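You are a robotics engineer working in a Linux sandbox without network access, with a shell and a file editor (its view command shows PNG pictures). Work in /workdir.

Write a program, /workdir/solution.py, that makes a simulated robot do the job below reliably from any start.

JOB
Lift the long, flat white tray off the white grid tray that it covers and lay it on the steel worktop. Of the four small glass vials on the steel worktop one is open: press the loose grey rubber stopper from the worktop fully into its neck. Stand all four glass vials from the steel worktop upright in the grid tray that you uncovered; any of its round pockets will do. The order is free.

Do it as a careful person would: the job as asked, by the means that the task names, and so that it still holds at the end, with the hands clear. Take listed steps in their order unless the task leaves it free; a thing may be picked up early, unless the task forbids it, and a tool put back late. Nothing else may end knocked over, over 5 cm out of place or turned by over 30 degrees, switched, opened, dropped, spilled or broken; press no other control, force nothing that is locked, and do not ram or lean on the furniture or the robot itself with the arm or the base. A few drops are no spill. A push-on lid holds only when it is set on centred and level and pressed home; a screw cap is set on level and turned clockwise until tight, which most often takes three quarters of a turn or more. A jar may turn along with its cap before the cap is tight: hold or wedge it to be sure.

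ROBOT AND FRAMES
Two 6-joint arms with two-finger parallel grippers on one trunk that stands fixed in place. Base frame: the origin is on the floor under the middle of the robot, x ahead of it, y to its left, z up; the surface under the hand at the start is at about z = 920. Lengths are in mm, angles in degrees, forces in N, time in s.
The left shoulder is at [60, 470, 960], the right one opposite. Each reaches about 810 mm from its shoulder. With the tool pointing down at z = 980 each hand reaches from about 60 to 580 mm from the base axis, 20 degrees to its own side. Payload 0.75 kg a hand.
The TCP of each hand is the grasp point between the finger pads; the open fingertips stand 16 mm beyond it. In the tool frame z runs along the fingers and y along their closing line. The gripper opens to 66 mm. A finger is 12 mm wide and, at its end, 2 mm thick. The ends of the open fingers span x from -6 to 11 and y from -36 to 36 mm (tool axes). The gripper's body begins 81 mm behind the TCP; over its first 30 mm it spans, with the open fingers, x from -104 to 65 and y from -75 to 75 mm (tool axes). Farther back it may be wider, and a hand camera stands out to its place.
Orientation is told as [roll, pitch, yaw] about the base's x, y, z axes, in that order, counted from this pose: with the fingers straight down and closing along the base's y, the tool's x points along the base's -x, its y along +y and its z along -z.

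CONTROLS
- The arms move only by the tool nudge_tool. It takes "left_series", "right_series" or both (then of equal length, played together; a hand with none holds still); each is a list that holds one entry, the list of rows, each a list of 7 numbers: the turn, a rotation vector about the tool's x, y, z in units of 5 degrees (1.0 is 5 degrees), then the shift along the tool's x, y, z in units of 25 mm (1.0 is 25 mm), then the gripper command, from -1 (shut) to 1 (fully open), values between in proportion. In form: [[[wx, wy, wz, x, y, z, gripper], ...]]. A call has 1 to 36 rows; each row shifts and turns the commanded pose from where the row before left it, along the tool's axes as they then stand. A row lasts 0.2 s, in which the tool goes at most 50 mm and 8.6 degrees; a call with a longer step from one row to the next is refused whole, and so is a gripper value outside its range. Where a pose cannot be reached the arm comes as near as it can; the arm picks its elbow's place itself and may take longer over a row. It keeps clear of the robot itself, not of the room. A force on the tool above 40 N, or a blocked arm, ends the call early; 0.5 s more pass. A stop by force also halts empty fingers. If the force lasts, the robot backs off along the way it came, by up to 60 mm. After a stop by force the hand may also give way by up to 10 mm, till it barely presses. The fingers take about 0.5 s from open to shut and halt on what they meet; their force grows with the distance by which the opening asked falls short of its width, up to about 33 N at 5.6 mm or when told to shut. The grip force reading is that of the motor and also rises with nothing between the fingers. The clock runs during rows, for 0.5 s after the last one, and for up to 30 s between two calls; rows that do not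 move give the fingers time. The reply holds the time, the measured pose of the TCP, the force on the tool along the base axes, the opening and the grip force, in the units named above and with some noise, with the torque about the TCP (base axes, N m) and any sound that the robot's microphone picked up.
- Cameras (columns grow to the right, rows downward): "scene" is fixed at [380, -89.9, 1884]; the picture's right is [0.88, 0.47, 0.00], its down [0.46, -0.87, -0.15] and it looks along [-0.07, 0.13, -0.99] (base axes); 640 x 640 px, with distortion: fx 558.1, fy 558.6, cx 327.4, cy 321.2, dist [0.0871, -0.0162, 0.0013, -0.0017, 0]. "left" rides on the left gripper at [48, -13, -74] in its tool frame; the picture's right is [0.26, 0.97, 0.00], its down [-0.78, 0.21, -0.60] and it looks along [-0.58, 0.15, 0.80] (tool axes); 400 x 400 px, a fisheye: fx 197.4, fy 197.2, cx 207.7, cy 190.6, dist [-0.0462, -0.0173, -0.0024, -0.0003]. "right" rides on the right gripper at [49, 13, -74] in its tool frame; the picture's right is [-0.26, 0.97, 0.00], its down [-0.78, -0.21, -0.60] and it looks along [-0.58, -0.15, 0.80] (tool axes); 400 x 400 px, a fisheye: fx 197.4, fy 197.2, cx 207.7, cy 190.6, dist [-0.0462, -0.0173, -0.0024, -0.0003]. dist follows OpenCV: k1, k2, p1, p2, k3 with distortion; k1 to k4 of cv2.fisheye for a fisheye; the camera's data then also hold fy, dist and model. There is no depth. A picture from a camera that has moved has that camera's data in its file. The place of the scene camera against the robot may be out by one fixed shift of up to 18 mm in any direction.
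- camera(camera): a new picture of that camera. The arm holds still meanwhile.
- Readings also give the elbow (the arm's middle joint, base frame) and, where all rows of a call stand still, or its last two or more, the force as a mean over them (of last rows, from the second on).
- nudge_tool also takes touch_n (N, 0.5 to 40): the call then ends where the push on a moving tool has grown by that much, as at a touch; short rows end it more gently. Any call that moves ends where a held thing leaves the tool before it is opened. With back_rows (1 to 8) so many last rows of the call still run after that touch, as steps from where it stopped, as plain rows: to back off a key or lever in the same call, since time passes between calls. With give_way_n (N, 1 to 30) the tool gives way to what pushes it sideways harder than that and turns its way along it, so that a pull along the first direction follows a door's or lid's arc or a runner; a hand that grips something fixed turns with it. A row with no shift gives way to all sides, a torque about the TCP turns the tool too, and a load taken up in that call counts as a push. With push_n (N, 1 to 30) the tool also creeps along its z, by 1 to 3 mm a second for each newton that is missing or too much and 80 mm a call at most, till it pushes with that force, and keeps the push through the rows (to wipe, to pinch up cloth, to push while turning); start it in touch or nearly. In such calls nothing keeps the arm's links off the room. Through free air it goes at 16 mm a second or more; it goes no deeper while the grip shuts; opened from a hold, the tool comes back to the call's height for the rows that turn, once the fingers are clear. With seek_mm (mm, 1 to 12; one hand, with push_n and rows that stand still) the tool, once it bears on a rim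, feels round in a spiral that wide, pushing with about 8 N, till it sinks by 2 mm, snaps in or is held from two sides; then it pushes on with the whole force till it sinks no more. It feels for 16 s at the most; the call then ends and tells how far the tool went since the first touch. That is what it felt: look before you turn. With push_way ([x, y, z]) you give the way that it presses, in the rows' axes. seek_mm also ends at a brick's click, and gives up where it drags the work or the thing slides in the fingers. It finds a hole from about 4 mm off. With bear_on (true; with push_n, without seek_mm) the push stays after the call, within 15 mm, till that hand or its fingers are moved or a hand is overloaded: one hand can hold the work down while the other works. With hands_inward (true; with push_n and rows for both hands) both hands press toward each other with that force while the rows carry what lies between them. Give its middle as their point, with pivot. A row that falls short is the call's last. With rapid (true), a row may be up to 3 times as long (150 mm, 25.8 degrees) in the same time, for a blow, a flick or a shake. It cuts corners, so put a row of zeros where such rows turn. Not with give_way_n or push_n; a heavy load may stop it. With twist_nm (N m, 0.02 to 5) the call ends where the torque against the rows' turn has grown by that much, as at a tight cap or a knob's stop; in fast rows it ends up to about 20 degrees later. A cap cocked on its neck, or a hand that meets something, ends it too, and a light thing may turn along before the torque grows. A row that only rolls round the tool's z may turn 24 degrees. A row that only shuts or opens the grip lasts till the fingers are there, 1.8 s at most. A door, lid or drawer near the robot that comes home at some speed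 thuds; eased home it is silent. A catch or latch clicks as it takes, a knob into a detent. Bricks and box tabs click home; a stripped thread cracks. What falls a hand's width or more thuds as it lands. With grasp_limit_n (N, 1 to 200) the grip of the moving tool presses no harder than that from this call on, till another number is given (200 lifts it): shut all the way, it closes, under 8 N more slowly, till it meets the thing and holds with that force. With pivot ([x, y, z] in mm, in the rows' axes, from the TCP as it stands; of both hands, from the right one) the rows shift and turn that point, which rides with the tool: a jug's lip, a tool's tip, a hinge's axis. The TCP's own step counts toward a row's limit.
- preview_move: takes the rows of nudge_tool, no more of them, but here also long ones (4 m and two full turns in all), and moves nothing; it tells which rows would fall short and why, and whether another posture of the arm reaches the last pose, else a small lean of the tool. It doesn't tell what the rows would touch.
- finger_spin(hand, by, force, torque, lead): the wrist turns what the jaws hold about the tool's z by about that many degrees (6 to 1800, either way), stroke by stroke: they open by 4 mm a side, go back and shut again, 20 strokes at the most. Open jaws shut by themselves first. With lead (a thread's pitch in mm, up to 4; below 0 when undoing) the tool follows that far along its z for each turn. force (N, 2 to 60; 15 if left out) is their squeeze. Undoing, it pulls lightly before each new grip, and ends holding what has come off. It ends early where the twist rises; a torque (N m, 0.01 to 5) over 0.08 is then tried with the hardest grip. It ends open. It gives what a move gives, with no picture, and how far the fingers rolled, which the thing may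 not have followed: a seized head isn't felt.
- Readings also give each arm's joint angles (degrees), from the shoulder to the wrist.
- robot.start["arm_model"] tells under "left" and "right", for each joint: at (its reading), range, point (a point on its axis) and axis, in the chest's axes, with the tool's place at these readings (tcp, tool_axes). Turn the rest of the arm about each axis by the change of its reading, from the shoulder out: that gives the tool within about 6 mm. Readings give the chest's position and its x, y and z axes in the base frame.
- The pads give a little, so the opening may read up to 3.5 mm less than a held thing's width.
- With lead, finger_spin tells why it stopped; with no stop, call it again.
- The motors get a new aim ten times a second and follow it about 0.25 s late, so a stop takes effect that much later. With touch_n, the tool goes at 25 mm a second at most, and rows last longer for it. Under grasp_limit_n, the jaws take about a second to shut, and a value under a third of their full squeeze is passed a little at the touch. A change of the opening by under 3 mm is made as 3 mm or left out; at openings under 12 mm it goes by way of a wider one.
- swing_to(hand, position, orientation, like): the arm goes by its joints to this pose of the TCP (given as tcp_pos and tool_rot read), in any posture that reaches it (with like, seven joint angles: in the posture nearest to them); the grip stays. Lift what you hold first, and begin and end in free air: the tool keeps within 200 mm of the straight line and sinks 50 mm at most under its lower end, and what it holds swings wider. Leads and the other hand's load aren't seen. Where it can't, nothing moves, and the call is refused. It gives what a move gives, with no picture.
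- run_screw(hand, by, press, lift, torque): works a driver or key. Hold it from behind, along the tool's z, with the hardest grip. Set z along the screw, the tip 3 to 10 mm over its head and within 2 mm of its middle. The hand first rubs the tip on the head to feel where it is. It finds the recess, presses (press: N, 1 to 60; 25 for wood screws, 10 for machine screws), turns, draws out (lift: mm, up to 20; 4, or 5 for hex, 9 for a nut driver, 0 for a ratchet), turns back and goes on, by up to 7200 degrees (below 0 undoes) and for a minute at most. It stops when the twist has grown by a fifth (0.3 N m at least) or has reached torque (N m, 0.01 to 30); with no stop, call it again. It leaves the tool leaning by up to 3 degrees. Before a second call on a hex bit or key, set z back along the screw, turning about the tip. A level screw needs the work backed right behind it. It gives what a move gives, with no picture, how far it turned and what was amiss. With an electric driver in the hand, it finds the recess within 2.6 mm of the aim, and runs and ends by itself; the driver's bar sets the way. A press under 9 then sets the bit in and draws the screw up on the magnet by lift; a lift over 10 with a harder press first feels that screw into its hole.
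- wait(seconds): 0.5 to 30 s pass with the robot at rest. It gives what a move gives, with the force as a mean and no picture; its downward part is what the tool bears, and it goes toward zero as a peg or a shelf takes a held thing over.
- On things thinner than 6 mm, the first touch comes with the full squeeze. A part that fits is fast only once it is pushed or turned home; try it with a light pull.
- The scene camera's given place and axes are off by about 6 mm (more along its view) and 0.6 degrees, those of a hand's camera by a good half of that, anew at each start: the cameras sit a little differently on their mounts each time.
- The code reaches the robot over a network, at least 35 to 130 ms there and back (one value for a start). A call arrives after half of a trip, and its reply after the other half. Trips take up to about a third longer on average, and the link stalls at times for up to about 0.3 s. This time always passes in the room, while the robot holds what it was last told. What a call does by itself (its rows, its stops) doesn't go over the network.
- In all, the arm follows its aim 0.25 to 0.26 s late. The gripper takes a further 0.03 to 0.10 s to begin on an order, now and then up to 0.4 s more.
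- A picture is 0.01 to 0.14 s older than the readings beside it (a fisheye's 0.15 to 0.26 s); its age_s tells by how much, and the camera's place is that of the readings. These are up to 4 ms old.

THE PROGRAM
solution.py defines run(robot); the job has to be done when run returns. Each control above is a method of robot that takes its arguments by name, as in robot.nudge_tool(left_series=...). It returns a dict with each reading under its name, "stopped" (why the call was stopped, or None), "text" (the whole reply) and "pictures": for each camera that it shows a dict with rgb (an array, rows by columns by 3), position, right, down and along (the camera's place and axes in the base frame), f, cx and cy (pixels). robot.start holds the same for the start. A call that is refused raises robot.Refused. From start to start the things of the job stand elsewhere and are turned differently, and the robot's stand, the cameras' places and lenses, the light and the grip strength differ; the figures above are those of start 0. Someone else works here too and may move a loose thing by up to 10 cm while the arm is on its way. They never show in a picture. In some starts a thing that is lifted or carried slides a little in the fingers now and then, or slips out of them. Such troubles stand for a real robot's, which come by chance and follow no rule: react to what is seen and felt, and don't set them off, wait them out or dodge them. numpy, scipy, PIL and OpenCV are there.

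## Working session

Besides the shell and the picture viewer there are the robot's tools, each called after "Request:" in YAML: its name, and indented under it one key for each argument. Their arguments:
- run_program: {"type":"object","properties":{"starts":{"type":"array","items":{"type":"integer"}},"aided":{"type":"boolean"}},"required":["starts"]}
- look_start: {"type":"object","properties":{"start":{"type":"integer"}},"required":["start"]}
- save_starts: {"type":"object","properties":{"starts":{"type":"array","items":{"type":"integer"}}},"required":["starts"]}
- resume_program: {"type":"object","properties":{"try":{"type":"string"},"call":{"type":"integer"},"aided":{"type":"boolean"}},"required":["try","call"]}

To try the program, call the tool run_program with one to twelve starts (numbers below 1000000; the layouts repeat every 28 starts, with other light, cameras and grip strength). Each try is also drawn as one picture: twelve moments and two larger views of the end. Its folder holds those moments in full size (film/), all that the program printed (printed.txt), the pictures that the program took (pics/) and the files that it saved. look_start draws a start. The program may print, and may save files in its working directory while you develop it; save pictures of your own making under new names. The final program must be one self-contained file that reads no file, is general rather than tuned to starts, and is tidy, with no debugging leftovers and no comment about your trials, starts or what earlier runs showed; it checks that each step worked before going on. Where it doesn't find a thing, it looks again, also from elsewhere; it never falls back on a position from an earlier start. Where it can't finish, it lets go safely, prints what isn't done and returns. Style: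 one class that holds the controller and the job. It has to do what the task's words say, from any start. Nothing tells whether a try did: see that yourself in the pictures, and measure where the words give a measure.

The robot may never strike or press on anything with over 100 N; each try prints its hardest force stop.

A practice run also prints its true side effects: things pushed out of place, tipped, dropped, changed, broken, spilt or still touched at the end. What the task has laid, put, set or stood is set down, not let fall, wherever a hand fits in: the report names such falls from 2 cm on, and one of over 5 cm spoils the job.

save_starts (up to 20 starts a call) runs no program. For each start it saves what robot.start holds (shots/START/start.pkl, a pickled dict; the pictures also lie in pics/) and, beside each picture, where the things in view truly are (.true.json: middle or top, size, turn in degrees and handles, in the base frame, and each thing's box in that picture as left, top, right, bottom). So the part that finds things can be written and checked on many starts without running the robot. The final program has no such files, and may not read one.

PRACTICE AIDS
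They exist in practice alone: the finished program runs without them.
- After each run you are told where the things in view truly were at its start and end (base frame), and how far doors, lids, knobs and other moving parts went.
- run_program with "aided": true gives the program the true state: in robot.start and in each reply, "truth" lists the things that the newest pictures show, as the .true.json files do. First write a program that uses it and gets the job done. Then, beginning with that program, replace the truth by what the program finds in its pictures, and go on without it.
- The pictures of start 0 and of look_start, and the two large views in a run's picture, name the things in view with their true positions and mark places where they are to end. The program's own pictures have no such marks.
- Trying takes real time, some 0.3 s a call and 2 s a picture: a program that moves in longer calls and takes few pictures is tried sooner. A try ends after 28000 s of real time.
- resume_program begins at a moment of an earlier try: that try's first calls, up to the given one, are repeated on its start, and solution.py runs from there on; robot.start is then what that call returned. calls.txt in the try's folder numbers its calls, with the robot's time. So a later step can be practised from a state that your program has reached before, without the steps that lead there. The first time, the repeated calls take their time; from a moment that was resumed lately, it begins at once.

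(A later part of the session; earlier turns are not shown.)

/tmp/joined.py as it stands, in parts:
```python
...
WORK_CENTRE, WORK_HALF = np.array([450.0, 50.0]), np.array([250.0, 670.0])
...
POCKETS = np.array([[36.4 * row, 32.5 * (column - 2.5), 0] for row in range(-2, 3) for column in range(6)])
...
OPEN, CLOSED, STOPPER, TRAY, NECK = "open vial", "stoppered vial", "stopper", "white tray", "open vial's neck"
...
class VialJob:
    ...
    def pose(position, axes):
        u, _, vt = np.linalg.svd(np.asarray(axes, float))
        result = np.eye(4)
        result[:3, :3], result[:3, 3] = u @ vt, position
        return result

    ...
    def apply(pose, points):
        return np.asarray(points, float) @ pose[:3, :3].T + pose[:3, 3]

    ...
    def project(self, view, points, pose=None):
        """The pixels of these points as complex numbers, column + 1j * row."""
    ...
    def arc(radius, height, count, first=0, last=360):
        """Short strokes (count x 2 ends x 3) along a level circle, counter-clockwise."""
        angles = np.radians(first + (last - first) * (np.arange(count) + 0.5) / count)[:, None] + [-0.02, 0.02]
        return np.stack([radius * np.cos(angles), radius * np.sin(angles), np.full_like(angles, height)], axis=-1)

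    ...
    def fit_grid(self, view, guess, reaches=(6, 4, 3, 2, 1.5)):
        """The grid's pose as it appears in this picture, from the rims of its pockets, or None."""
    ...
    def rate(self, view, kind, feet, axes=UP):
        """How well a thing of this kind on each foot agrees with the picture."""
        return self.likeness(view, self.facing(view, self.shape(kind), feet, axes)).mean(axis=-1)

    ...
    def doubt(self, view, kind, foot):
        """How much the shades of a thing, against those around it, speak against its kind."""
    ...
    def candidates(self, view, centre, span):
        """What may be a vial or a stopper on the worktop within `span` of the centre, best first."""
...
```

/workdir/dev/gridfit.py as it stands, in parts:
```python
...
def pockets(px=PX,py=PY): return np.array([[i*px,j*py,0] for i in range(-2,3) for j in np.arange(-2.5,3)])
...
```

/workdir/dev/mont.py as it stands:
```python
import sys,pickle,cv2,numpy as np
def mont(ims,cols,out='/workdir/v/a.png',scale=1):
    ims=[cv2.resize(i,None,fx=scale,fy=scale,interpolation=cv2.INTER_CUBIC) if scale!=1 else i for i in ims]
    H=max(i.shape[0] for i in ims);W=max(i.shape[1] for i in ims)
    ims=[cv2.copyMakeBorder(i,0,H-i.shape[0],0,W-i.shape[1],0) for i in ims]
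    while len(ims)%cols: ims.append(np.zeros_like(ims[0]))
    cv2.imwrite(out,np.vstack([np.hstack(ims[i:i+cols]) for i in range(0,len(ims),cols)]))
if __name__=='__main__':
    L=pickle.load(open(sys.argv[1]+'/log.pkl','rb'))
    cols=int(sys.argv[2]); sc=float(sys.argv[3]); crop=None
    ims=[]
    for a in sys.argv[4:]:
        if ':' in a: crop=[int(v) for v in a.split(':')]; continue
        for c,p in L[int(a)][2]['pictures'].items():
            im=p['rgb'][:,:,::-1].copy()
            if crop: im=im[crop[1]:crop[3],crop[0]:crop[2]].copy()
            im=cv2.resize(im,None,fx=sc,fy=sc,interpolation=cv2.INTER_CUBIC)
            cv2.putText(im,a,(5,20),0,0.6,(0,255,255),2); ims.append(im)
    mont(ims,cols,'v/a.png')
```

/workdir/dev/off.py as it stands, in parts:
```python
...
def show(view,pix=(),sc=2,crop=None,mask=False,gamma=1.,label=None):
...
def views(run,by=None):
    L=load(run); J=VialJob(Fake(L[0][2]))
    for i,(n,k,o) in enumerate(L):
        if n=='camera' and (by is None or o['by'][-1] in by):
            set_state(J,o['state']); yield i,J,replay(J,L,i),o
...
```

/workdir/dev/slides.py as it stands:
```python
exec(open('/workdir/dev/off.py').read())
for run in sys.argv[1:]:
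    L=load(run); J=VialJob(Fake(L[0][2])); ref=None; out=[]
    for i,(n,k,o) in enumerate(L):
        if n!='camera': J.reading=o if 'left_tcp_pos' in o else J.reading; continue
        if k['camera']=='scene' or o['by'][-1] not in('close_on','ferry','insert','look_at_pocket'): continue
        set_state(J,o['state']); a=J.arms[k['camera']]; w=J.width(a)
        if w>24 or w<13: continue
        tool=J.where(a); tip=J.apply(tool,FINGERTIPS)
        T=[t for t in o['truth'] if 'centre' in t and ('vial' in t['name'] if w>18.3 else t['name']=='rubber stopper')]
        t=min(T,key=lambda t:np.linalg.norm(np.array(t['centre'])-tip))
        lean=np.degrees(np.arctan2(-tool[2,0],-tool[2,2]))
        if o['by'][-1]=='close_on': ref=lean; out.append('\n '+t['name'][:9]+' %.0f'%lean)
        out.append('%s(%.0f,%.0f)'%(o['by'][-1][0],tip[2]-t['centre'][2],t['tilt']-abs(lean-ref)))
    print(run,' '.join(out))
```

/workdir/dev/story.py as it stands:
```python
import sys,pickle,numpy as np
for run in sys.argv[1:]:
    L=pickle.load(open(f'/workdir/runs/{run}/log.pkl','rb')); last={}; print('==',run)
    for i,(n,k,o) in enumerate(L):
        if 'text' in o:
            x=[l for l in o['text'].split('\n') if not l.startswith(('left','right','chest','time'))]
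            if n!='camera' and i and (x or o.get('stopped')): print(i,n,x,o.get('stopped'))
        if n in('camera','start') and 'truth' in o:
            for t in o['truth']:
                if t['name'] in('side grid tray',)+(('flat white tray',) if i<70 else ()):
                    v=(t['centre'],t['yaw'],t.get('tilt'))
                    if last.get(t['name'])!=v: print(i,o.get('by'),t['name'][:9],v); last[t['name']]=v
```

View /workdir/v/a.png

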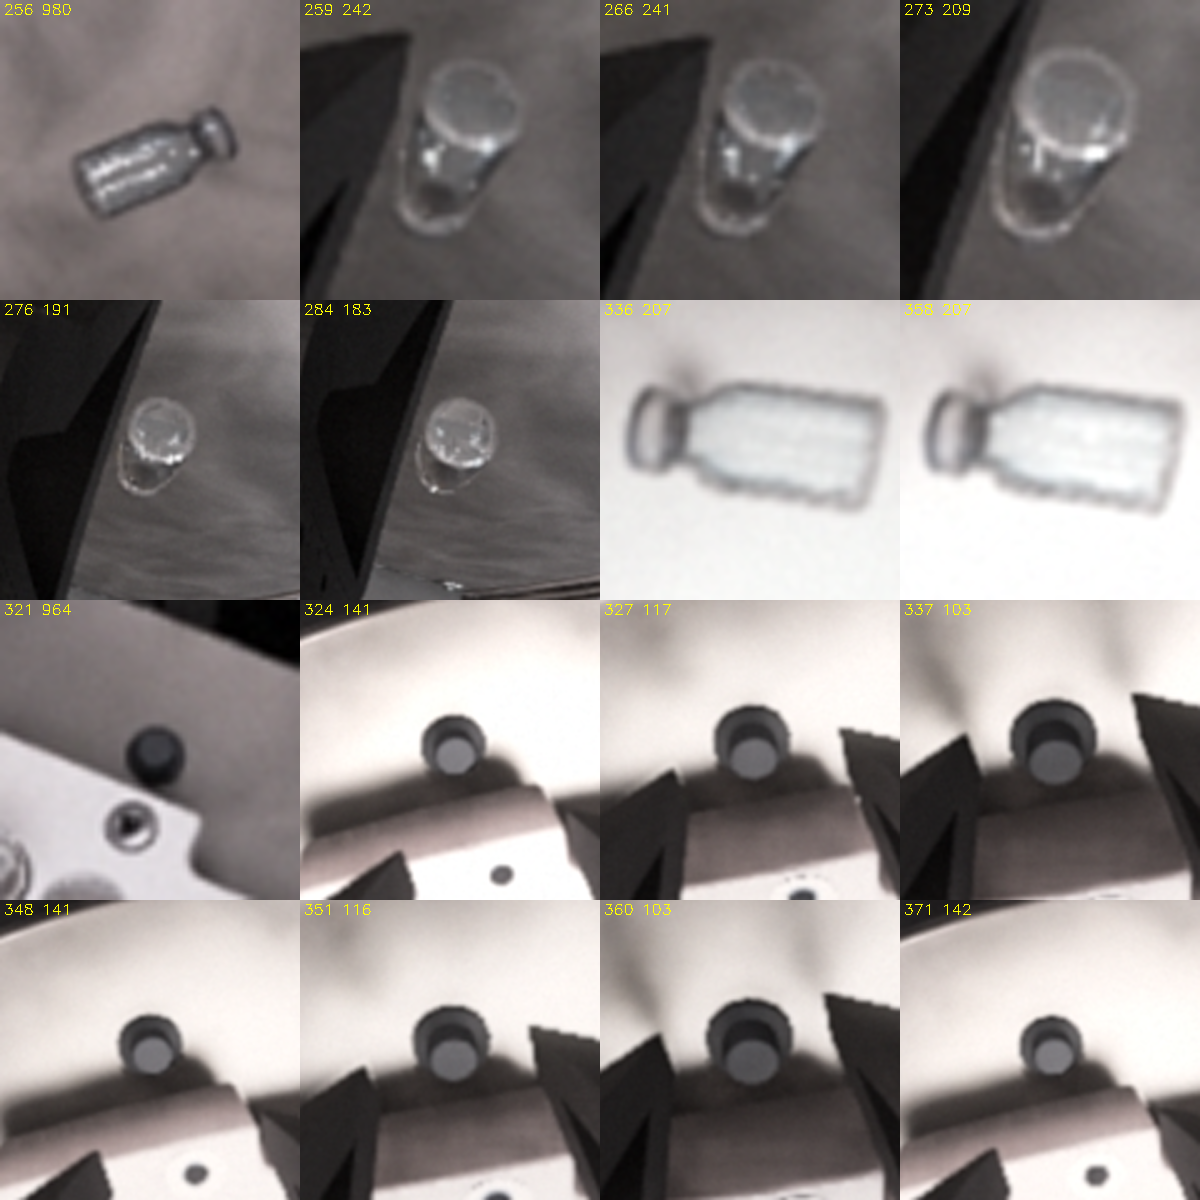

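Request:
run_program:
  starts: [220,221,222,223,224,225,226,227,228,229,230,231]
  aided: true

```text
start 220: the program ran to its end; ended at 569 s after 343 calls; force stops 1, the hardest at 40 N; side effects: none; picture: runs/036_start220/film.png
truly, at the start (base frame, mm): flat white tray middle [430.0, 50.0, 957.0], turned -90.0 degrees; steel worktop top [426.0, 197.0, 920.0], turned -90.0 degrees; glass vial middle [428.0, -271.0, 944.0], turned 54.0 degrees; side grid tray middle [430.0, 50.0, 934.0], turned -90.0 degrees; stoppered vial middle [530.0, 250.0, 944.0], turned -90.0 degrees; stoppered vial middle [520.0, -150.0, 944.0], turned -90.0 degrees; stoppered vial middle [360.0, -250.0, 944.0], turned -90.0 degrees; rubber stopper middle [330.0, -150.0, 925.0], turned -90.0 degrees; rubber stopper middle [360.0, -250.0, 966.0], turned -90.0 degrees; rubber stopper middle [520.0, -150.0, 966.0], turned -90.0 degrees; rubber stopper middle [530.0, 250.0, 966.0], turned -90.0 degrees
truly, at the end (base frame, mm): flat white tray middle [367.0, 369.0, 929.0], turned -91.0 degrees; steel worktop top [426.0, 197.0, 920.0], turned -90.0 degrees; glass vial middle [358.0, -31.0, 956.0], turned 80.0 degrees; side grid tray middle [430.0, 50.0, 934.0], turned -90.0 degrees; stoppered vial middle [429.0, 131.0, 956.0], turned -111.0 degrees; stoppered vial middle [431.0, -31.0, 956.0], turned -74.0 degrees; stoppered vial middle [503.0, -32.0, 956.0], turned -80.0 degrees; rubber stopper middle [358.0, -31.0, 978.0], turned -83.0 degrees; rubber stopper middle [429.0, 131.0, 978.0], turned -111.0 degrees; rubber stopper middle [431.0, -31.0, 978.0], turned -74.0 degrees; rubber stopper middle [503.0, -32.0, 978.0], turned -80.0 degrees
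truly, parts that move: lane stop peg slides from 0 (shut) to 25 (open) mm: 0 at the start, 0 to 0 on the way, 0 at the end; infeed switch turns from 0 (shut) to 60 (open) degrees: 0 at the start, 0 to 0 on the way, 0 at the end; main switch turns from 0 (shut) to 60 (open) degrees: 60 at the start, 60 to 60 on the way, 60 at the end

start 221: the program ran to its end; ended at 651 s after 391 calls; force stops 1, the hardest at 40 N; side effects: none; picture: runs/036_start221/film.png
truly, at the start (base frame, mm): flat white tray middle [430.0, 50.0, 957.0], turned -90.0 degrees; steel worktop top [427.0, 197.0, 920.0], turned -90.0 degrees; glass vial middle [382.0, -195.0, 944.0], turned 116.0 degrees; side grid tray middle [430.0, 50.0, 934.0], turned -90.0 degrees; stoppered vial middle [530.0, 250.0, 944.0], turned -90.0 degrees; stoppered vial middle [520.0, -150.0, 944.0], turned -90.0 degrees; stoppered vial middle [360.0, -250.0, 944.0], turned -90.0 degrees; rubber stopper middle [360.0, -250.0, 966.0], turned -90.0 degrees; rubber stopper middle [330.0, -150.0, 925.0], turned -90.0 degrees; rubber stopper middle [520.0, -150.0, 966.0], turned -90.0 degrees; rubber stopper middle [530.0, 250.0, 966.0], turned -90.0 degrees
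truly, at the end (base frame, mm): flat white tray middle [373.0, 370.0, 929.0], turned -91.0 degrees; steel worktop top [427.0, 197.0, 920.0], turned -90.0 degrees; glass vial middle [357.0, -32.0, 956.0], turned 130.0 degrees; side grid tray middle [430.0, 50.0, 934.0], turned -90.0 degrees; stoppered vial middle [429.0, 132.0, 956.0], turned -108.0 degrees; stoppered vial middle [430.0, -31.0, 956.0], turned -74.0 degrees; stoppered vial middle [503.0, -30.0, 956.0], turned -81.0 degrees; rubber stopper middle [357.0, -32.0, 978.0], turned -83.0 degrees; rubber stopper middle [429.0, 132.0, 978.0], turned -108.0 degrees; rubber stopper middle [430.0, -31.0, 978.0], turned -74.0 degrees
truly, parts that move: lane stop peg slides from 0 (shut) to 25 (open) mm: 0 at the start, 0 to 0 on the way, 0 at the end; infeed switch turns from 0 (shut) to 60 (open) degrees: 0 at the start, 0 to 0 on the way, 0 at the end
306 Setback: the grid tray is not where it was

start 222: the program ran to its end; ended at 569 s after 355 calls; force stops 1, the hardest at 40 N; side effects: none; picture: runs/036_start222/film.png
truly, at the start (base frame, mm): flat white tray middle [430.0, 100.0, 957.0], turned -90.0 degrees; steel worktop top [426.0, 247.0, 920.0], turned -90.0 degrees; glass vial middle [418.0, -131.0, 944.0], turned 52.0 degrees; side grid tray middle [430.0, 100.0, 934.0], turned -90.0 degrees; stoppered vial middle [530.0, 300.0, 944.0], turned -90.0 degrees; stoppered vial middle [520.0, -100.0, 944.0], turned -90.0 degrees; stoppered vial middle [360.0, -200.0, 944.0], turned -90.0 degrees; rubber stopper middle [360.0, -200.0, 966.0], turned -90.0 degrees; rubber stopper middle [330.0, -100.0, 925.0], turned -90.0 degrees; rubber stopper middle [520.0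, -100.0, 966.0], turned -90.0 degrees; rubber stopper middle [530.0, 300.0, 966.0], turned -90.0 degrees
truly, at the end (base frame, mm): flat white tray middle [361.0, 423.0, 929.0], turned -90.0 degrees; steel worktop top [426.0, 247.0, 920.0], turned -90.0 degrees; glass vial middle [358.0, 19.0, 956.0], turned 66.0 degrees; side grid tray middle [430.0, 100.0, 934.0], turned -90.0 degrees; stoppered vial middle [465.0, 181.0, 956.0], turned -103.0 degrees; stoppered vial middle [430.0, 19.0, 956.0], turned -76.0 degrees; stoppered vial middle [503.0, 18.0, 956.0], turned -94.0 degrees; rubber stopper middle [358.0, 19.0, 978.0], turned -85.0 degrees; rubber stopper middle [465.0, 181.0, 978.0], turned -103.0 degrees; rubber stopper middle [430.0, 19.0, 978.0], turned -76.0 degrees; steel dish middle [330.0, -560.0, 929.0], turned -90.0 degrees
truly, parts that move: lane stop peg slides from 0 (shut) to 25 (open) mm: 0 at the start, 0 to 0 on the way, 0 at the end
99 Setback: the open vial is not where it was

start 223: the program ran to its end; ended at 557 s after 351 calls; force stops 1, the hardest at 40 N; side effects: none; picture: runs/036_start223/film.png
truly, at the start (base frame, mm): flat white tray middle [430.0, 100.0, 957.0], turned -90.0 degrees; steel worktop top [427.0, 247.0, 920.0], turned -90.0 degrees; glass vial middle [404.0, -222.0, 944.0], turned 128.0 degrees; side grid tray middle [430.0, 100.0, 934.0], turned -90.0 degrees; stoppered vial middle [530.0, 300.0, 944.0], turned -90.0 degrees; stoppered vial middle [520.0, -100.0, 944.0], turned -90.0 degrees; stoppered vial middle [360.0, -200.0, 944.0], turned -90.0 degrees; rubber stopper middle [360.0, -200.0, 966.0], turned -90.0 degrees; rubber stopper middle [330.0, -100.0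, 925.0], turned -90.0 degrees; rubber stopper middle [520.0, -100.0, 966.0], turned -90.0 degrees; doser plunger middle [525.0, 800.0, 1138.0], slid to -0.0 (shut 0.0, open 20.0); digital scale tare button middle [294.0, 965.0, 939.0], slid to -0.0 (shut 0.0, open 2.0); digital scale middle [380.0, 1020.0, 929.0], turned -90.0 degrees
truly, at the end (base frame, mm): flat white tray middle [361.0, 421.0, 929.0], turned -90.0 degrees; steel worktop top [427.0, 247.0, 920.0], turned -90.0 degrees; glass vial middle [358.0, 20.0, 956.0], turned -180.0 degrees; side grid tray middle [430.0, 100.0, 934.0], turned -90.0 degrees; stoppered vial middle [465.0, 182.0, 956.0], turned -105.0 degrees; stoppered vial middle [429.0, 19.0, 956.0], turned -75.0 degrees; stoppered vial middle [503.0, 19.0, 956.0], turned -93.0 degrees; rubber stopper middle [358.0, 20.0, 978.0], turned -84.0 degrees; rubber stopper middle [465.0, 182.0, 978.0], turned -105.0 degrees; rubber stopper middle [429.0, 19.0, 978.0], turned -75.0 degrees; steel dish middle [330.0, -560.0, 929.0], turned -90.0 degrees
truly, parts that move: doser plunger slides from 0 (shut) to 20 (open) mm: -0 at the start, -0 to -0 on the way, -0 at the end; digital scale tare button slides from 0 (shut) to 2 (open) mm: -0 at the start, -0 to -0 on the way, -0 at the end; lane stop peg slides from 0 (shut) to 25 (open) mm: 0 at the start, 0 to 0 on the way, 0 at the end; infeed switch turns from 0 (shut) to 60 (open) degrees: 0 at the start, 0 to 0 on the way, 0 at the end; main switch turns from 0 (shut) to 60 (open) degrees: 60 at the start, 60 to 60 on the way, 60 at the end; outfeed switch turns from 0 (shut) to 60 (open) degrees: 0 at the start, 0 to 0 on the way, 0 at the end

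start 224: the program ran to its end; ended at 497 s after 318 calls; force stops 0; side effects: none; picture: runs/036_start224/film.png
truly, at the start (base frame, mm): flat white tray middle [430.0, 50.0, 957.0], turned -90.0 degrees; steel worktop top [427.0, 197.0, 920.0], turned -90.0 degrees; glass vial middle [328.0, -199.0, 944.0], turned 172.0 degrees; side grid tray middle [430.0, 50.0, 934.0], turned -90.0 degrees; stoppered vial middle [530.0, 250.0, 944.0], turned -90.0 degrees; stoppered vial middle [520.0, -150.0, 944.0], turned -90.0 degrees; stoppered vial middle [360.0, -250.0, 944.0], turned -90.0 degrees; rubber stopper middle [330.0, -150.0, 925.0], turned -90.0 degrees; rubber stopper middle [360.0, -250.0, 966.0], turned -90.0 degrees; rubber stopper middle [520.0, -150.0, 966.0], turned -90.0 degrees; rubber stopper middle [530.0, 250.0, 966.0], turned -90.0 degrees
truly, at the end (base frame, mm): flat white tray middle [362.0, 370.0, 929.0], turned -91.0 degrees; steel worktop top [427.0, 197.0, 920.0], turned -90.0 degrees; glass vial middle [357.0, -30.0, 956.0], turned 153.0 degrees; side grid tray middle [430.0, 50.0, 934.0], turned -90.0 degrees; stoppered vial middle [465.0, 131.0, 956.0], turned -105.0 degrees; stoppered vial middle [430.0, -32.0, 956.0], turned -75.0 degrees; stoppered vial middle [503.0, -31.0, 956.0], turned -81.0 degrees; rubber stopper middle [357.0, -30.0, 978.0], turned -83.0 degrees; rubber stopper middle [465.0, 131.0, 978.0], turned -105.0 degrees; rubber stopper middle [430.0, -32.0, 978.0], turned -75.0 degrees; rubber stopper middle [503.0, -31.0, 978.0], turned -81.0 degrees
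truly, parts that move: lane stop peg slides from 0 (shut) to 25 (open) mm: 0 at the start, 0 to 0 on the way, 0 at the end

start 225: the program ran to its end; ended at 572 s after 363 calls; force stops 0; side effects: none; picture: runs/036_start225/film.png
truly, at the start (base frame, mm): flat white tray middle [430.0, 50.0, 957.0], turned -90.0 degrees; steel worktop top [427.0, 197.0, 920.0], turned -90.0 degrees; glass vial middle [434.0, -293.0, 944.0], turned 72.0 degrees; side grid tray middle [430.0, 50.0, 934.0], turned -90.0 degrees; stoppered vial middle [530.0, 250.0, 944.0], turned -90.0 degrees; stoppered vial middle [520.0, -150.0, 944.0], turned -90.0 degrees; stoppered vial middle [360.0, -250.0, 944.0], turned -90.0 degrees; rubber stopper middle [360.0, -250.0, 966.0], turned -90.0 degrees; rubber stopper middle [330.0, -150.0, 925.0], turned -90.0 degrees; rubber stopper middle [520.0, -150.0, 966.0], turned -90.0 degrees; rubber stopper middle [530.0, 250.0, 966.0], turned -90.0 degrees
truly, at the end (base frame, mm): flat white tray middle [371.0, 370.0, 929.0], turned -90.0 degrees; steel worktop top [427.0, 197.0, 920.0], turned -90.0 degrees; glass vial middle [357.0, -31.0, 956.0], turned 103.0 degrees; side grid tray middle [429.0, 49.0, 934.0], turned -90.0 degrees; stoppered vial middle [466.0, 131.0, 956.0], turned -105.0 degrees; stoppered vial middle [430.0, -31.0, 956.0], turned -74.0 degrees; stoppered vial middle [502.0, -32.0, 956.0], turned -81.0 degrees; rubber stopper middle [357.0, -31.0, 978.0], turned -83.0 degrees; rubber stopper middle [466.0, 131.0, 978.0], turned -105.0 degrees; rubber stopper middle [430.0, -31.0, 978.0], turned -74.0 degrees; rubber stopper middle [502.0, -32.0, 978.0], turned -81.0 degrees
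truly, parts that move: lane stop peg slides from 0 (shut) to 25 (open) mm: 0 at the start, 0 to 0 on the way, 0 at the end; infeed switch turns from 0 (shut) to 60 (open) degrees: 0 at the start, 0 to 0 on the way, 0 at the end; main switch turns from 0 (shut) to 60 (open) degrees: 60 at the start, 60 to 60 on the way, 60 at the end

start 226: the program ran to its end; ended at 569 s after 358 calls; force stops 0; side effects: none; picture: runs/036_start226/film.png
truly, at the start (base frame, mm): flat white tray middle [430.0, 50.0, 957.0], turned -90.0 degrees; steel worktop top [426.0, 197.0, 920.0], turned -90.0 degrees; glass vial middle [551.0, -247.0, 944.0], turned -180.0 degrees; side grid tray middle [430.0, 50.0, 934.0], turned -90.0 degrees; stoppered vial middle [530.0, 250.0, 944.0], turned -90.0 degrees; stoppered vial middle [520.0, -150.0, 944.0], turned -90.0 degrees; stoppered vial middle [360.0, -250.0, 944.0], turned -90.0 degrees; rubber stopper middle [360.0, -250.0, 966.0], turned -90.0 degrees; rubber stopper middle [330.0, -150.0, 925.0], turned -90.0 degrees; rubber stopper middle [520.0, -150.0, 966.0], turned -90.0 degrees; rubber stopper middle [530.0, 250.0, 966.0], turned -90.0 degrees
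truly, at the end (base frame, mm): flat white tray middle [360.0, 371.0, 929.0], turned -90.0 degrees; steel worktop top [426.0, 197.0, 920.0], turned -90.0 degrees; glass vial middle [358.0, -30.0, 956.0], turned -145.0 degrees; side grid tray middle [430.0, 50.0, 934.0], turned -90.0 degrees; stoppered vial middle [466.0, 130.0, 956.0], turned -107.0 degrees; stoppered vial middle [430.0, -32.0, 956.0], turned -75.0 degrees; stoppered vial middle [504.0, -31.0, 956.0], turned -82.0 degrees; rubber stopper middle [358.0, -30.0, 978.0], turned -84.0 degrees; rubber stopper middle [466.0, 130.0, 978.0], turned -107.0 degrees; rubber stopper middle [430.0, -32.0, 978.0], turned -75.0 degrees; rubber stopper middle [504.0, -31.0, 978.0], turned -82.0 degrees
truly, parts that move: lane stop peg slides from 0 (shut) to 25 (open) mm: 0 at the start, 0 to 0 on the way, 0 at the end; main switch turns from 0 (shut) to 60 (open) degrees: 60 at the start, 60 to 60 on the way, 60 at the end; infeed switch turns from 0 (shut) to 60 (open) degrees: 0 at the start, 0 to 0 on the way, 0 at the end

start 227: the program ran to its end; ended at 577 s after 358 calls; force stops 1, the hardest at 40 N; side effects: none; picture: runs/036_start227/film.png
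truly, at the start (base frame, mm): flat white tray middle [430.0, 50.0, 957.0], turned -90.0 degrees; steel worktop top [427.0, 197.0, 920.0], turned -90.0 degrees; glass vial middle [440.0, -212.0, 944.0], turned 170.0 degrees; side grid tray middle [430.0, 50.0, 934.0], turned -90.0 degrees; stoppered vial middle [530.0, 250.0, 944.0], turned -90.0 degrees; stoppered vial middle [520.0, -150.0, 944.0], turned -90.0 degrees; stoppered vial middle [360.0, -250.0, 944.0], turned -90.0 degrees; rubber stopper middle [330.0, -150.0, 925.0], turned -90.0 degrees; rubber stopper middle [360.0, -250.0, 966.0], turned -90.0 degrees; rubber stopper middle [520.0, -150.0, 966.0], turned -90.0 degrees; rubber stopper middle [530.0, 250.0, 966.0], turned -90.0 degrees
truly, at the end (base frame, mm): flat white tray middle [362.0, 431.0, 929.0], turned -90.0 degrees; steel worktop top [427.0, 197.0, 920.0], turned -90.0 degrees; glass vial middle [357.0, -30.0, 956.0], turned -171.0 degrees; side grid tray middle [430.0, 50.0, 934.0], turned -90.0 degrees; stoppered vial middle [429.0, 131.0, 956.0], turned -108.0 degrees; stoppered vial middle [430.0, -32.0, 956.0], turned -74.0 degrees; stoppered vial middle [503.0, -32.0, 956.0], turned -81.0 degrees; rubber stopper middle [357.0, -30.0, 978.0], turned -82.0 degrees; rubber stopper middle [429.0, 131.0, 978.0], turned -108.0 degrees; rubber stopper middle [430.0, -32.0, 978.0], turned -74.0 degrees; rubber stopper middle [503.0, -32.0, 978.0], turned -81.0 degrees
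truly, parts that move: lane stop peg slides from 0 (shut) to 25 (open) mm: 0 at the start, 0 to 0 on the way, 0 at the end; infeed switch turns from 0 (shut) to 60 (open) degrees: 0 at the start, 0 to 0 on the way, 0 at the end
251 Setback: the stoppered vial is not where it was

start 228: the program ran to its end; ended at 556 s after 329 calls; force stops 0; side effects: none; picture: runs/036_start228/film.png
truly, at the start (base frame, mm): flat white tray middle [430.0, 50.0, 957.0], turned -90.0 degrees; steel worktop top [427.0, 197.0, 920.0], turned -90.0 degrees; glass vial middle [431.0, -272.0, 944.0], turned 147.0 degrees; side grid tray middle [430.0, 50.0, 934.0], turned -90.0 degrees; stoppered vial middle [530.0, 250.0, 944.0], turned -90.0 degrees; stoppered vial middle [520.0, -150.0, 944.0], turned -90.0 degrees; stoppered vial middle [360.0, -250.0, 944.0], turned -90.0 degrees; rubber stopper middle [360.0, -250.0, 966.0], turned -90.0 degrees; rubber stopper middle [330.0, -150.0, 925.0], turned -90.0 degrees; rubber stopper middle [520.0, -150.0, 966.0], turned -90.0 degrees; rubber stopper middle [530.0, 250.0, 966.0], turned -90.0 degrees
truly, at the end (base frame, mm): flat white tray middle [362.0, 371.0, 929.0], turned -90.0 degrees; steel worktop top [427.0, 197.0, 920.0], turned -90.0 degrees; glass vial middle [357.0, -31.0, 956.0], turned 174.0 degrees; side grid tray middle [430.0, 50.0, 934.0], turned -90.0 degrees; stoppered vial middle [430.0, 131.0, 956.0], turned -109.0 degrees; stoppered vial middle [430.0, -31.0, 956.0], turned -74.0 degrees; stoppered vial middle [502.0, -30.0, 956.0], turned -81.0 degrees; rubber stopper middle [357.0, -31.0, 978.0], turned -83.0 degrees; rubber stopper middle [430.0, 131.0, 978.0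], turned -109.0 degrees; rubber stopper middle [430.0, -31.0, 978.0], turned -74.0 degrees; rubber stopper middle [502.0, -30.0, 978.0], turned -81.0 degrees
truly, parts that move: lane stop peg slides from 0 (shut) to 25 (open) mm: 0 at the start, 0 to 0 on the way, 0 at the end; infeed switch turns from 0 (shut) to 60 (open) degrees: 0 at the start, 0 to 0 on the way, 0 at the end; main switch turns from 0 (shut) to 60 (open) degrees: 60 at the start, 60 to 60 on the way, 60 at the end; outfeed switch turns from 0 (shut) to 60 (open) degrees: 0 at the start, 0 to 0 on the way, 0 at the end

start 229: the program ran to its end; ended at 565 s after 365 calls; force stops 1, the hardest at 40 N; side effects: none; picture: runs/036_start229/film.png
truly, at the start (base frame, mm): flat white tray middle [430.0, 50.0, 957.0], turned -90.0 degrees; steel worktop top [427.0, 197.0, 920.0], turned -90.0 degrees; glass vial middle [317.0, -113.0, 944.0], turned 100.0 degrees; side grid tray middle [430.0, 50.0, 934.0], turned -90.0 degrees; stoppered vial middle [530.0, 250.0, 944.0], turned -90.0 degrees; stoppered vial middle [520.0, -150.0, 944.0], turned -90.0 degrees; stoppered vial middle [360.0, -250.0, 944.0], turned -90.0 degrees; rubber stopper middle [330.0, -150.0, 925.0], turned -90.0 degrees; rubber stopper middle [360.0, -250.0, 966.0], turned -90.0 degrees; rubber stopper middle [520.0, -150.0, 966.0], turned -90.0 degrees; rubber stopper middle [530.0, 250.0, 966.0], turned -90.0 degrees
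truly, at the end (base frame, mm): flat white tray middle [369.0, 368.0, 929.0], turned -90.0 degrees; steel worktop top [427.0, 197.0, 920.0], turned -90.0 degrees; glass vial middle [356.0, -30.0, 956.0], turned 100.0 degrees; side grid tray middle [430.0, 50.0, 934.0], turned -90.0 degrees; stoppered vial middle [429.0, 131.0, 956.0], turned -108.0 degrees; stoppered vial middle [430.0, -32.0, 956.0], turned -73.0 degrees; stoppered vial middle [503.0, -32.0, 956.0], turned -81.0 degrees; rubber stopper middle [356.0, -30.0, 978.0], turned -81.0 degrees; rubber stopper middle [429.0, 131.0, 978.0], turned -108.0 degrees; rubber stopper middle [430.0, -32.0, 978.0], turned -73.0 degrees; rubber stopper middle [503.0, -32.0, 978.0], turned -81.0 degrees
truly, parts that move: lane stop peg slides from 0 (shut) to 25 (open) mm: 0 at the start, 0 to 0 on the way, 0 at the end

start 230: the program ran to its end; ended at 545 s after 343 calls; force stops 1, the hardest at 40 N; side effects: none; picture: runs/036_start230/film.png
truly, at the start (base frame, mm): flat white tray middle [430.0, 50.0, 957.0], turned -90.0 degrees; steel worktop top [427.0, 197.0, 920.0], turned -90.0 degrees; glass vial middle [367.0, -173.0, 944.0], turned 94.0 degrees; side grid tray middle [430.0, 50.0, 934.0], turned -90.0 degrees; stoppered vial middle [530.0, 250.0, 944.0], turned -90.0 degrees; stoppered vial middle [520.0, -150.0, 944.0], turned -90.0 degrees; stoppered vial middle [360.0, -250.0, 944.0], turned -90.0 degrees; rubber stopper middle [330.0, -150.0, 925.0], turned -90.0 degrees; rubber stopper middle [360.0, -250.0, 966.0], turned -90.0 degrees; rubber stopper middle [520.0, -150.0, 966.0], turned -90.0 degrees; rubber stopper middle [530.0, 250.0, 966.0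], turned -90.0 degrees
truly, at the end (base frame, mm): flat white tray middle [362.0, 371.0, 929.0], turned -90.0 degrees; steel worktop top [427.0, 197.0, 920.0], turned -90.0 degrees; glass vial middle [357.0, -30.0, 956.0], turned 106.0 degrees; side grid tray middle [430.0, 50.0, 934.0], turned -90.0 degrees; stoppered vial middle [429.0, 131.0, 956.0], turned -108.0 degrees; stoppered vial middle [429.0, -32.0, 956.0], turned -74.0 degrees; stoppered vial middle [502.0, -31.0, 956.0], turned -82.0 degrees; rubber stopper middle [357.0, -30.0, 978.0], turned -81.0 degrees; rubber stopper middle [429.0, 131.0, 978.0], turned -108.0 degrees; rubber stopper middle [429.0, -32.0, 978.0], turned -74.0 degrees; rubber stopper middle [502.0, -31.0, 978.0], turned -82.0 degrees
truly, parts that move: lane stop peg slides from 0 (shut) to 25 (open) mm: 0 at the start, 0 to 0 on the way, 0 at the end; infeed switch turns from 0 (shut) to 60 (open) degrees: 0 at the start, 0 to 0 on the way, 0 at the end; main switch turns from 0 (shut) to 60 (open) degrees: 60 at the start, 60 to 60 on the way, 60 at the end

start 231: the program ran to its end; ended at 571 s after 352 calls; force stops 1, the hardest at 40 N; side effects: none; picture: runs/036_start231/film.png
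truly, at the start (base frame, mm): flat white tray middle [430.0, 50.0, 957.0], turned -90.0 degrees; steel worktop top [427.0, 197.0, 920.0], turned -90.0 degrees; glass vial middle [546.0, -258.0, 944.0], turned -87.0 degrees; side grid tray middle [430.0, 50.0, 934.0], turned -90.0 degrees; stoppered vial middle [530.0, 250.0, 944.0], turned -90.0 degrees; stoppered vial middle [520.0, -150.0, 944.0], turned -90.0 degrees; stoppered vial middle [360.0, -250.0, 944.0], turned -90.0 degrees; rubber stopper middle [360.0, -250.0, 966.0], turned -90.0 degrees; rubber stopper middle [330.0, -150.0, 925.0], turned -90.0 degrees; rubber stopper middle [520.0, -150.0, 966.0], turned -90.0 degrees; rubber stopper middle [530.0, 250.0, 966.0], turned -90.0 degrees
truly, at the end (base frame, mm): flat white tray middle [362.0, 372.0, 929.0], turned -90.0 degrees; steel worktop top [427.0, 197.0, 920.0], turned -90.0 degrees; glass vial middle [358.0, -31.0, 956.0], turned -55.0 degrees; side grid tray middle [430.0, 50.0, 934.0], turned -90.0 degrees; stoppered vial middle [468.0, 130.0, 956.0], turned -107.0 degrees; stoppered vial middle [430.0, -31.0, 956.0], turned -74.0 degrees; stoppered vial middle [504.0, -31.0, 956.0], turned -69.0 degrees; rubber stopper middle [358.0, -31.0, 978.0], turned -82.0 degrees; rubber stopper middle [468.0, 130.0, 978.0], turned -107.0 degrees; rubber stopper middle [430.0, -31.0, 978.0], turned -74.0 degrees; rubber stopper middle [504.0, -31.0, 978.0], turned -69.0 degrees
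truly, parts that move: lane stop peg slides from 0 (shut) to 25 (open) mm: 0 at the start, 0 to 0 on the way, 0 at the end; main switch turns from 0 (shut) to 60 (open) degrees: 60 at the start, 60 to 60 on the way, 60 at the end
```

```bash
cd /workdir; cp -r src /tmp/src_v036; python3 - <<'E'
import subprocess,re,os
runs=sorted(r for r in os.listdir('runs') if r.startswith('036'))
out=subprocess.run(['python3','dev/slides.py',*runs],capture_output=True,text=True).stdout
run=None
for l in out.split('\n'):
    if l.startswith('036'): run=l.split()[0]; continue
    v=re.findall(r'\((-?\d+),(-?\d+)\)',l)
    if len(v)>1:
        a=[int(x) for x,y in v]; b=[abs(int(y)) for x,y in v]
        if max(a)-min(a)>=3 or max(b)>=3: print(run,l)
E
grep -E "^(29[0-9]|30[0-9]|31[0-9]|32[0-9]) " runs/036_start221/out.txt | cut -c1-150; grep -B3 -A4 Setback runs/036_start227/out.txt runs/036_start222/out.txt -h | cut -c1-150; python3 dev/story.py 036_start225 | cut -c1-140 | tail -4;  grep -h " pocket " runs/036*/out.txt | awk '{print $NF}' | sort -n | uniq -c | head -6 | tr '\n' ';'
```

```text
036_start231  stoppered -0 c(-5,0) f(-5,-1) l(-0,-0) i(0,-0) 
297 measured stopper [ 0.  0.  0.] 0.87
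298 width 16.0 [  5.43   0.3   20.35]
306 pocket [ 0.  0.  0.] 6
306 Setback: the grid tray is not where it was
248 survey stoppered 332,-151 0.73;
248 stow stoppered vial [ 332.4  -150.6   919.46] right 2 42
251 measured stoppered vial [-6.2  3.4  0. ] 0.24
251 Setback: the stoppered vial is not where it was
255 tray [ 362.1   426.97  919.46] 0.79 29
255 filled [ 0.39  0.38  0.67] 0.08
255 survey stoppered 363,-245 0.57; stopper 332,-146 0.71;
255 stow stoppered vial [ 362.6  -244.6   919.46] right 24 38
--
96 survey stoppered 513,-105 0.85; stoppered 532,295 0.84; stoppered 351,-202 0.81; open vial 410,-132 0.77; stopper 323,-100 0.83;
96 stow open vial [ 410.   -131.6   919.67] right 0 19
99 measured open vial [-10.   12.2   0. ] 0.04
99 Setback: the open vial is not where it was
103 tray [ 364.93  422.44  919.67] 0.72 30
103 filled [] 0.02
103 survey stoppered 513,-105 0.85; stoppered 532,295 0.84; stoppered 351,-202 0.81; open vial 417,-72 0.74; stopper 323,-101 0.83;
103 stow open vial [416.6  -71.8  919.67] right 0 18
58 ['step', 'uncover_grid'] flat whit ([362.0, 371.0, 938.0], -90.0, 1)
66 ['step', 'uncover_grid'] flat whit ([361.0, 370.0, 929.0], -90.0, 0)
212 ['survey', 'locate_grid'] side grid ([429.0, 49.0, 934.0], -90.0, 0)
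357 nudge_tool ['heard: snap'] None
      1 6;      1 7;      6 9;     13 10;     12 11;     10 12;
```

```bash
cd /workdir; python3 - <<'E'
exec(open('dev/off.py').read())
ims=[]
for i,J,v,o in views('036_start227',['locate_grid']):
    if i in(7,248):
        J.tray=J.tray if J.tray is not None else J.grid
        print(i,[(c.kind[:9],c.foot[:2].round().tolist(),round(c.score,2)) for c in J.candidates(v,WORK_CENTRE,WORK_HALF)])
        p=J.project(v,np.array([345,-200,920.])); r=60
        ims.append(show(v,sc=5,crop=(int(p.real)-r,int(p.imag)-r,int(p.real)+r,int(p.imag)+r),label=i)); print(v.pose[:3,3])
for i,J,v,o in views('036_start221',['look_at_pocket']):
    if i==306:
        J.fit_grid(v,J.grid); print(v.pockets.reshape(5,6))
        ims.append(show(v,[J.project(v,J.apply(J.grid,(POCKETS[:,None]+J.arc(14.4,0,12).mean(1))))],sc=1.5))
mont(ims,3)
E
```

```text
Traceback (most recent call last):
  File "<stdin>", line 6, in <module>
  File "/tmp/joined.py", line 666, in candidates
    feet = self.lattice(np.r_[centre[:2], self.worktop], span, pitch)
                                          ^^^^^^^^^^^^
  File "/tmp/joined.py", line 72, in worktop
    return self.grid[2, 3] - GRID_HEIGHT
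           ~~~~~~~~~^^^^^^
TypeError: 'NoneType' object is not subscriptable
```

View /workdir/v/a.png

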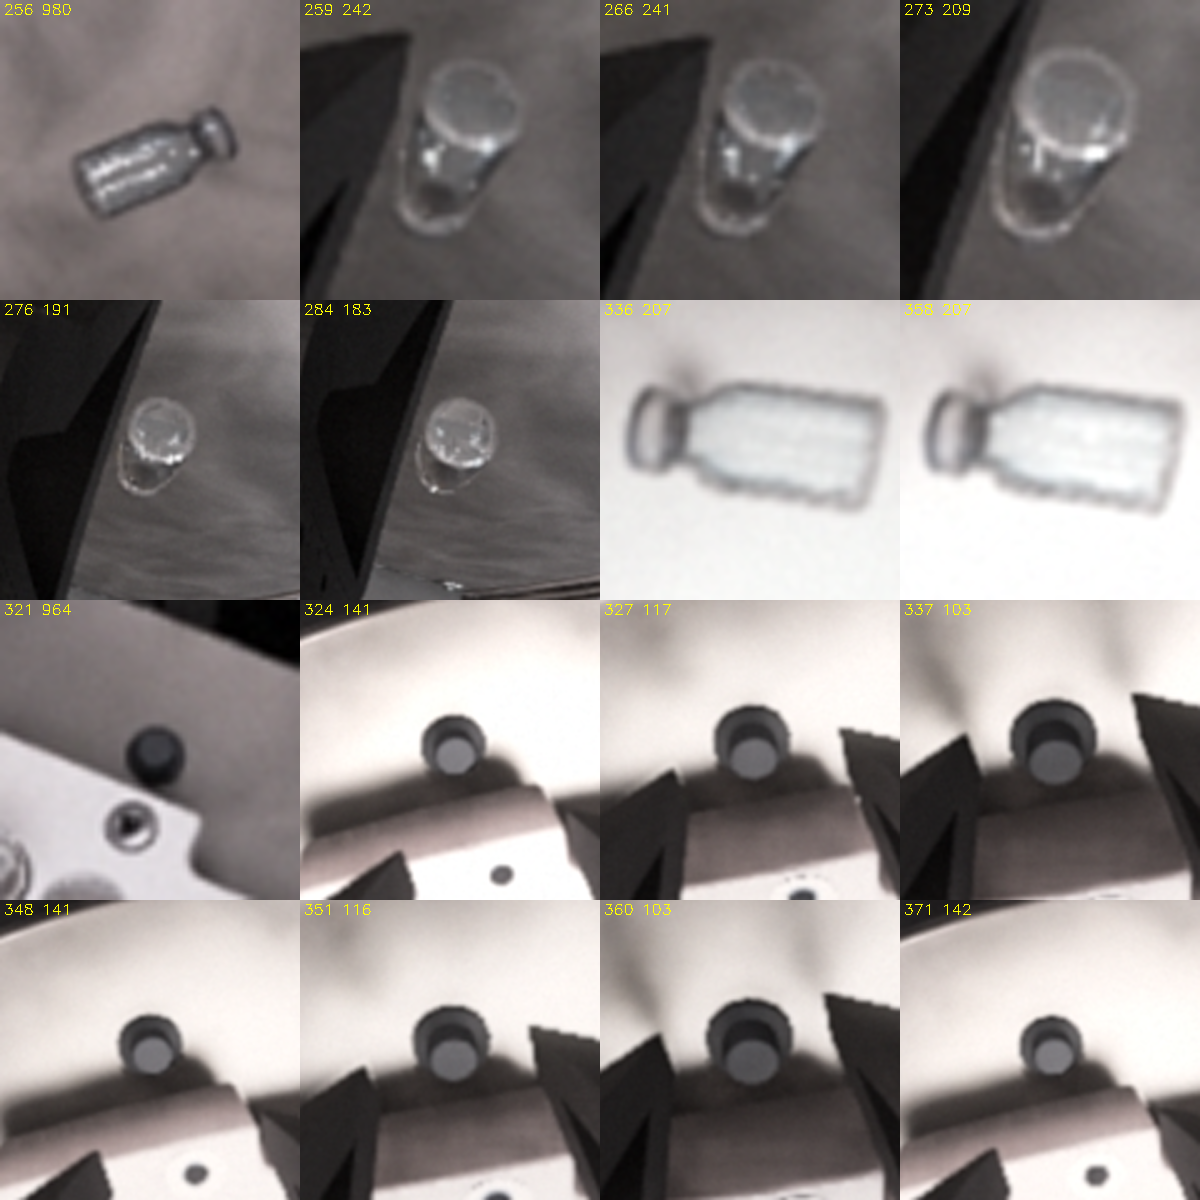

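```bash
cd /workdir; python3 - <<'E'
exec(open('dev/off.py').read())
ims=[]
for i,J,v,o in views('036_start227',['locate_grid']):
    if i in(248,):
        print(i,[(c.kind[:9],c.foot[:2].round().tolist(),round(c.score,2)) for c in J.candidates(v,WORK_CENTRE,WORK_HALF)])
        for k,f in ((CLOSED,[362.6,-244.6,919.5]),(CLOSED,[332.4,-150.6,919.5]),(STOPPER,[332,-146,919.5])): print(k,J.rate(v,k,np.array(f)),J.doubt(v,k,np.array(f)))
        p=J.project(v,np.array([345,-200,920.])); r=50
        ims.append(show(v,sc=6,crop=(int(p.real)-r,int(p.imag)-r,int(p.real)+r,int(p.imag)+r),label=i)); print(v.pose[:3,3],v.white)
for i,J,v,o in views('036_start221',['look_at_pocket']):
    if i==306:
        J.fit_grid(v,J.grid); print(v.pockets.reshape(5,6))
        ims.append(show(v,[J.project(v,J.apply(J.grid,(POCKETS[:,None]+J.arc(14.4,0,12).mean(1))))],sc=1.5))
mont(ims,2)
E
```

```text
248 [('stoppered', [332.0, -151.0], np.float64(0.73)), ('stoppered', [362.0, -245.0], np.float64(0.6)), ('stopper', [332.0, -146.0], np.float64(0.87))]
stoppered vial 0.589567812826185 0.0
stoppered vial 0.728409646375789 0.0
stopper 0.8362685208703865 0.0
[ 362.61 -228.45 1862.28] 254.61652
[[ 0.45  0.5   0.15  0.    0.    0.  ]
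 [ 0.5   0.25  0.4   0.    0.    0.  ]
 [ 0.35  0.2   1.    0.6   0.05  0.  ]
 [ 0.    0.    0.4   0.9   0.95  0.45]
 [ 0.    0.    0.    0.4   0.95  0.85]]
```

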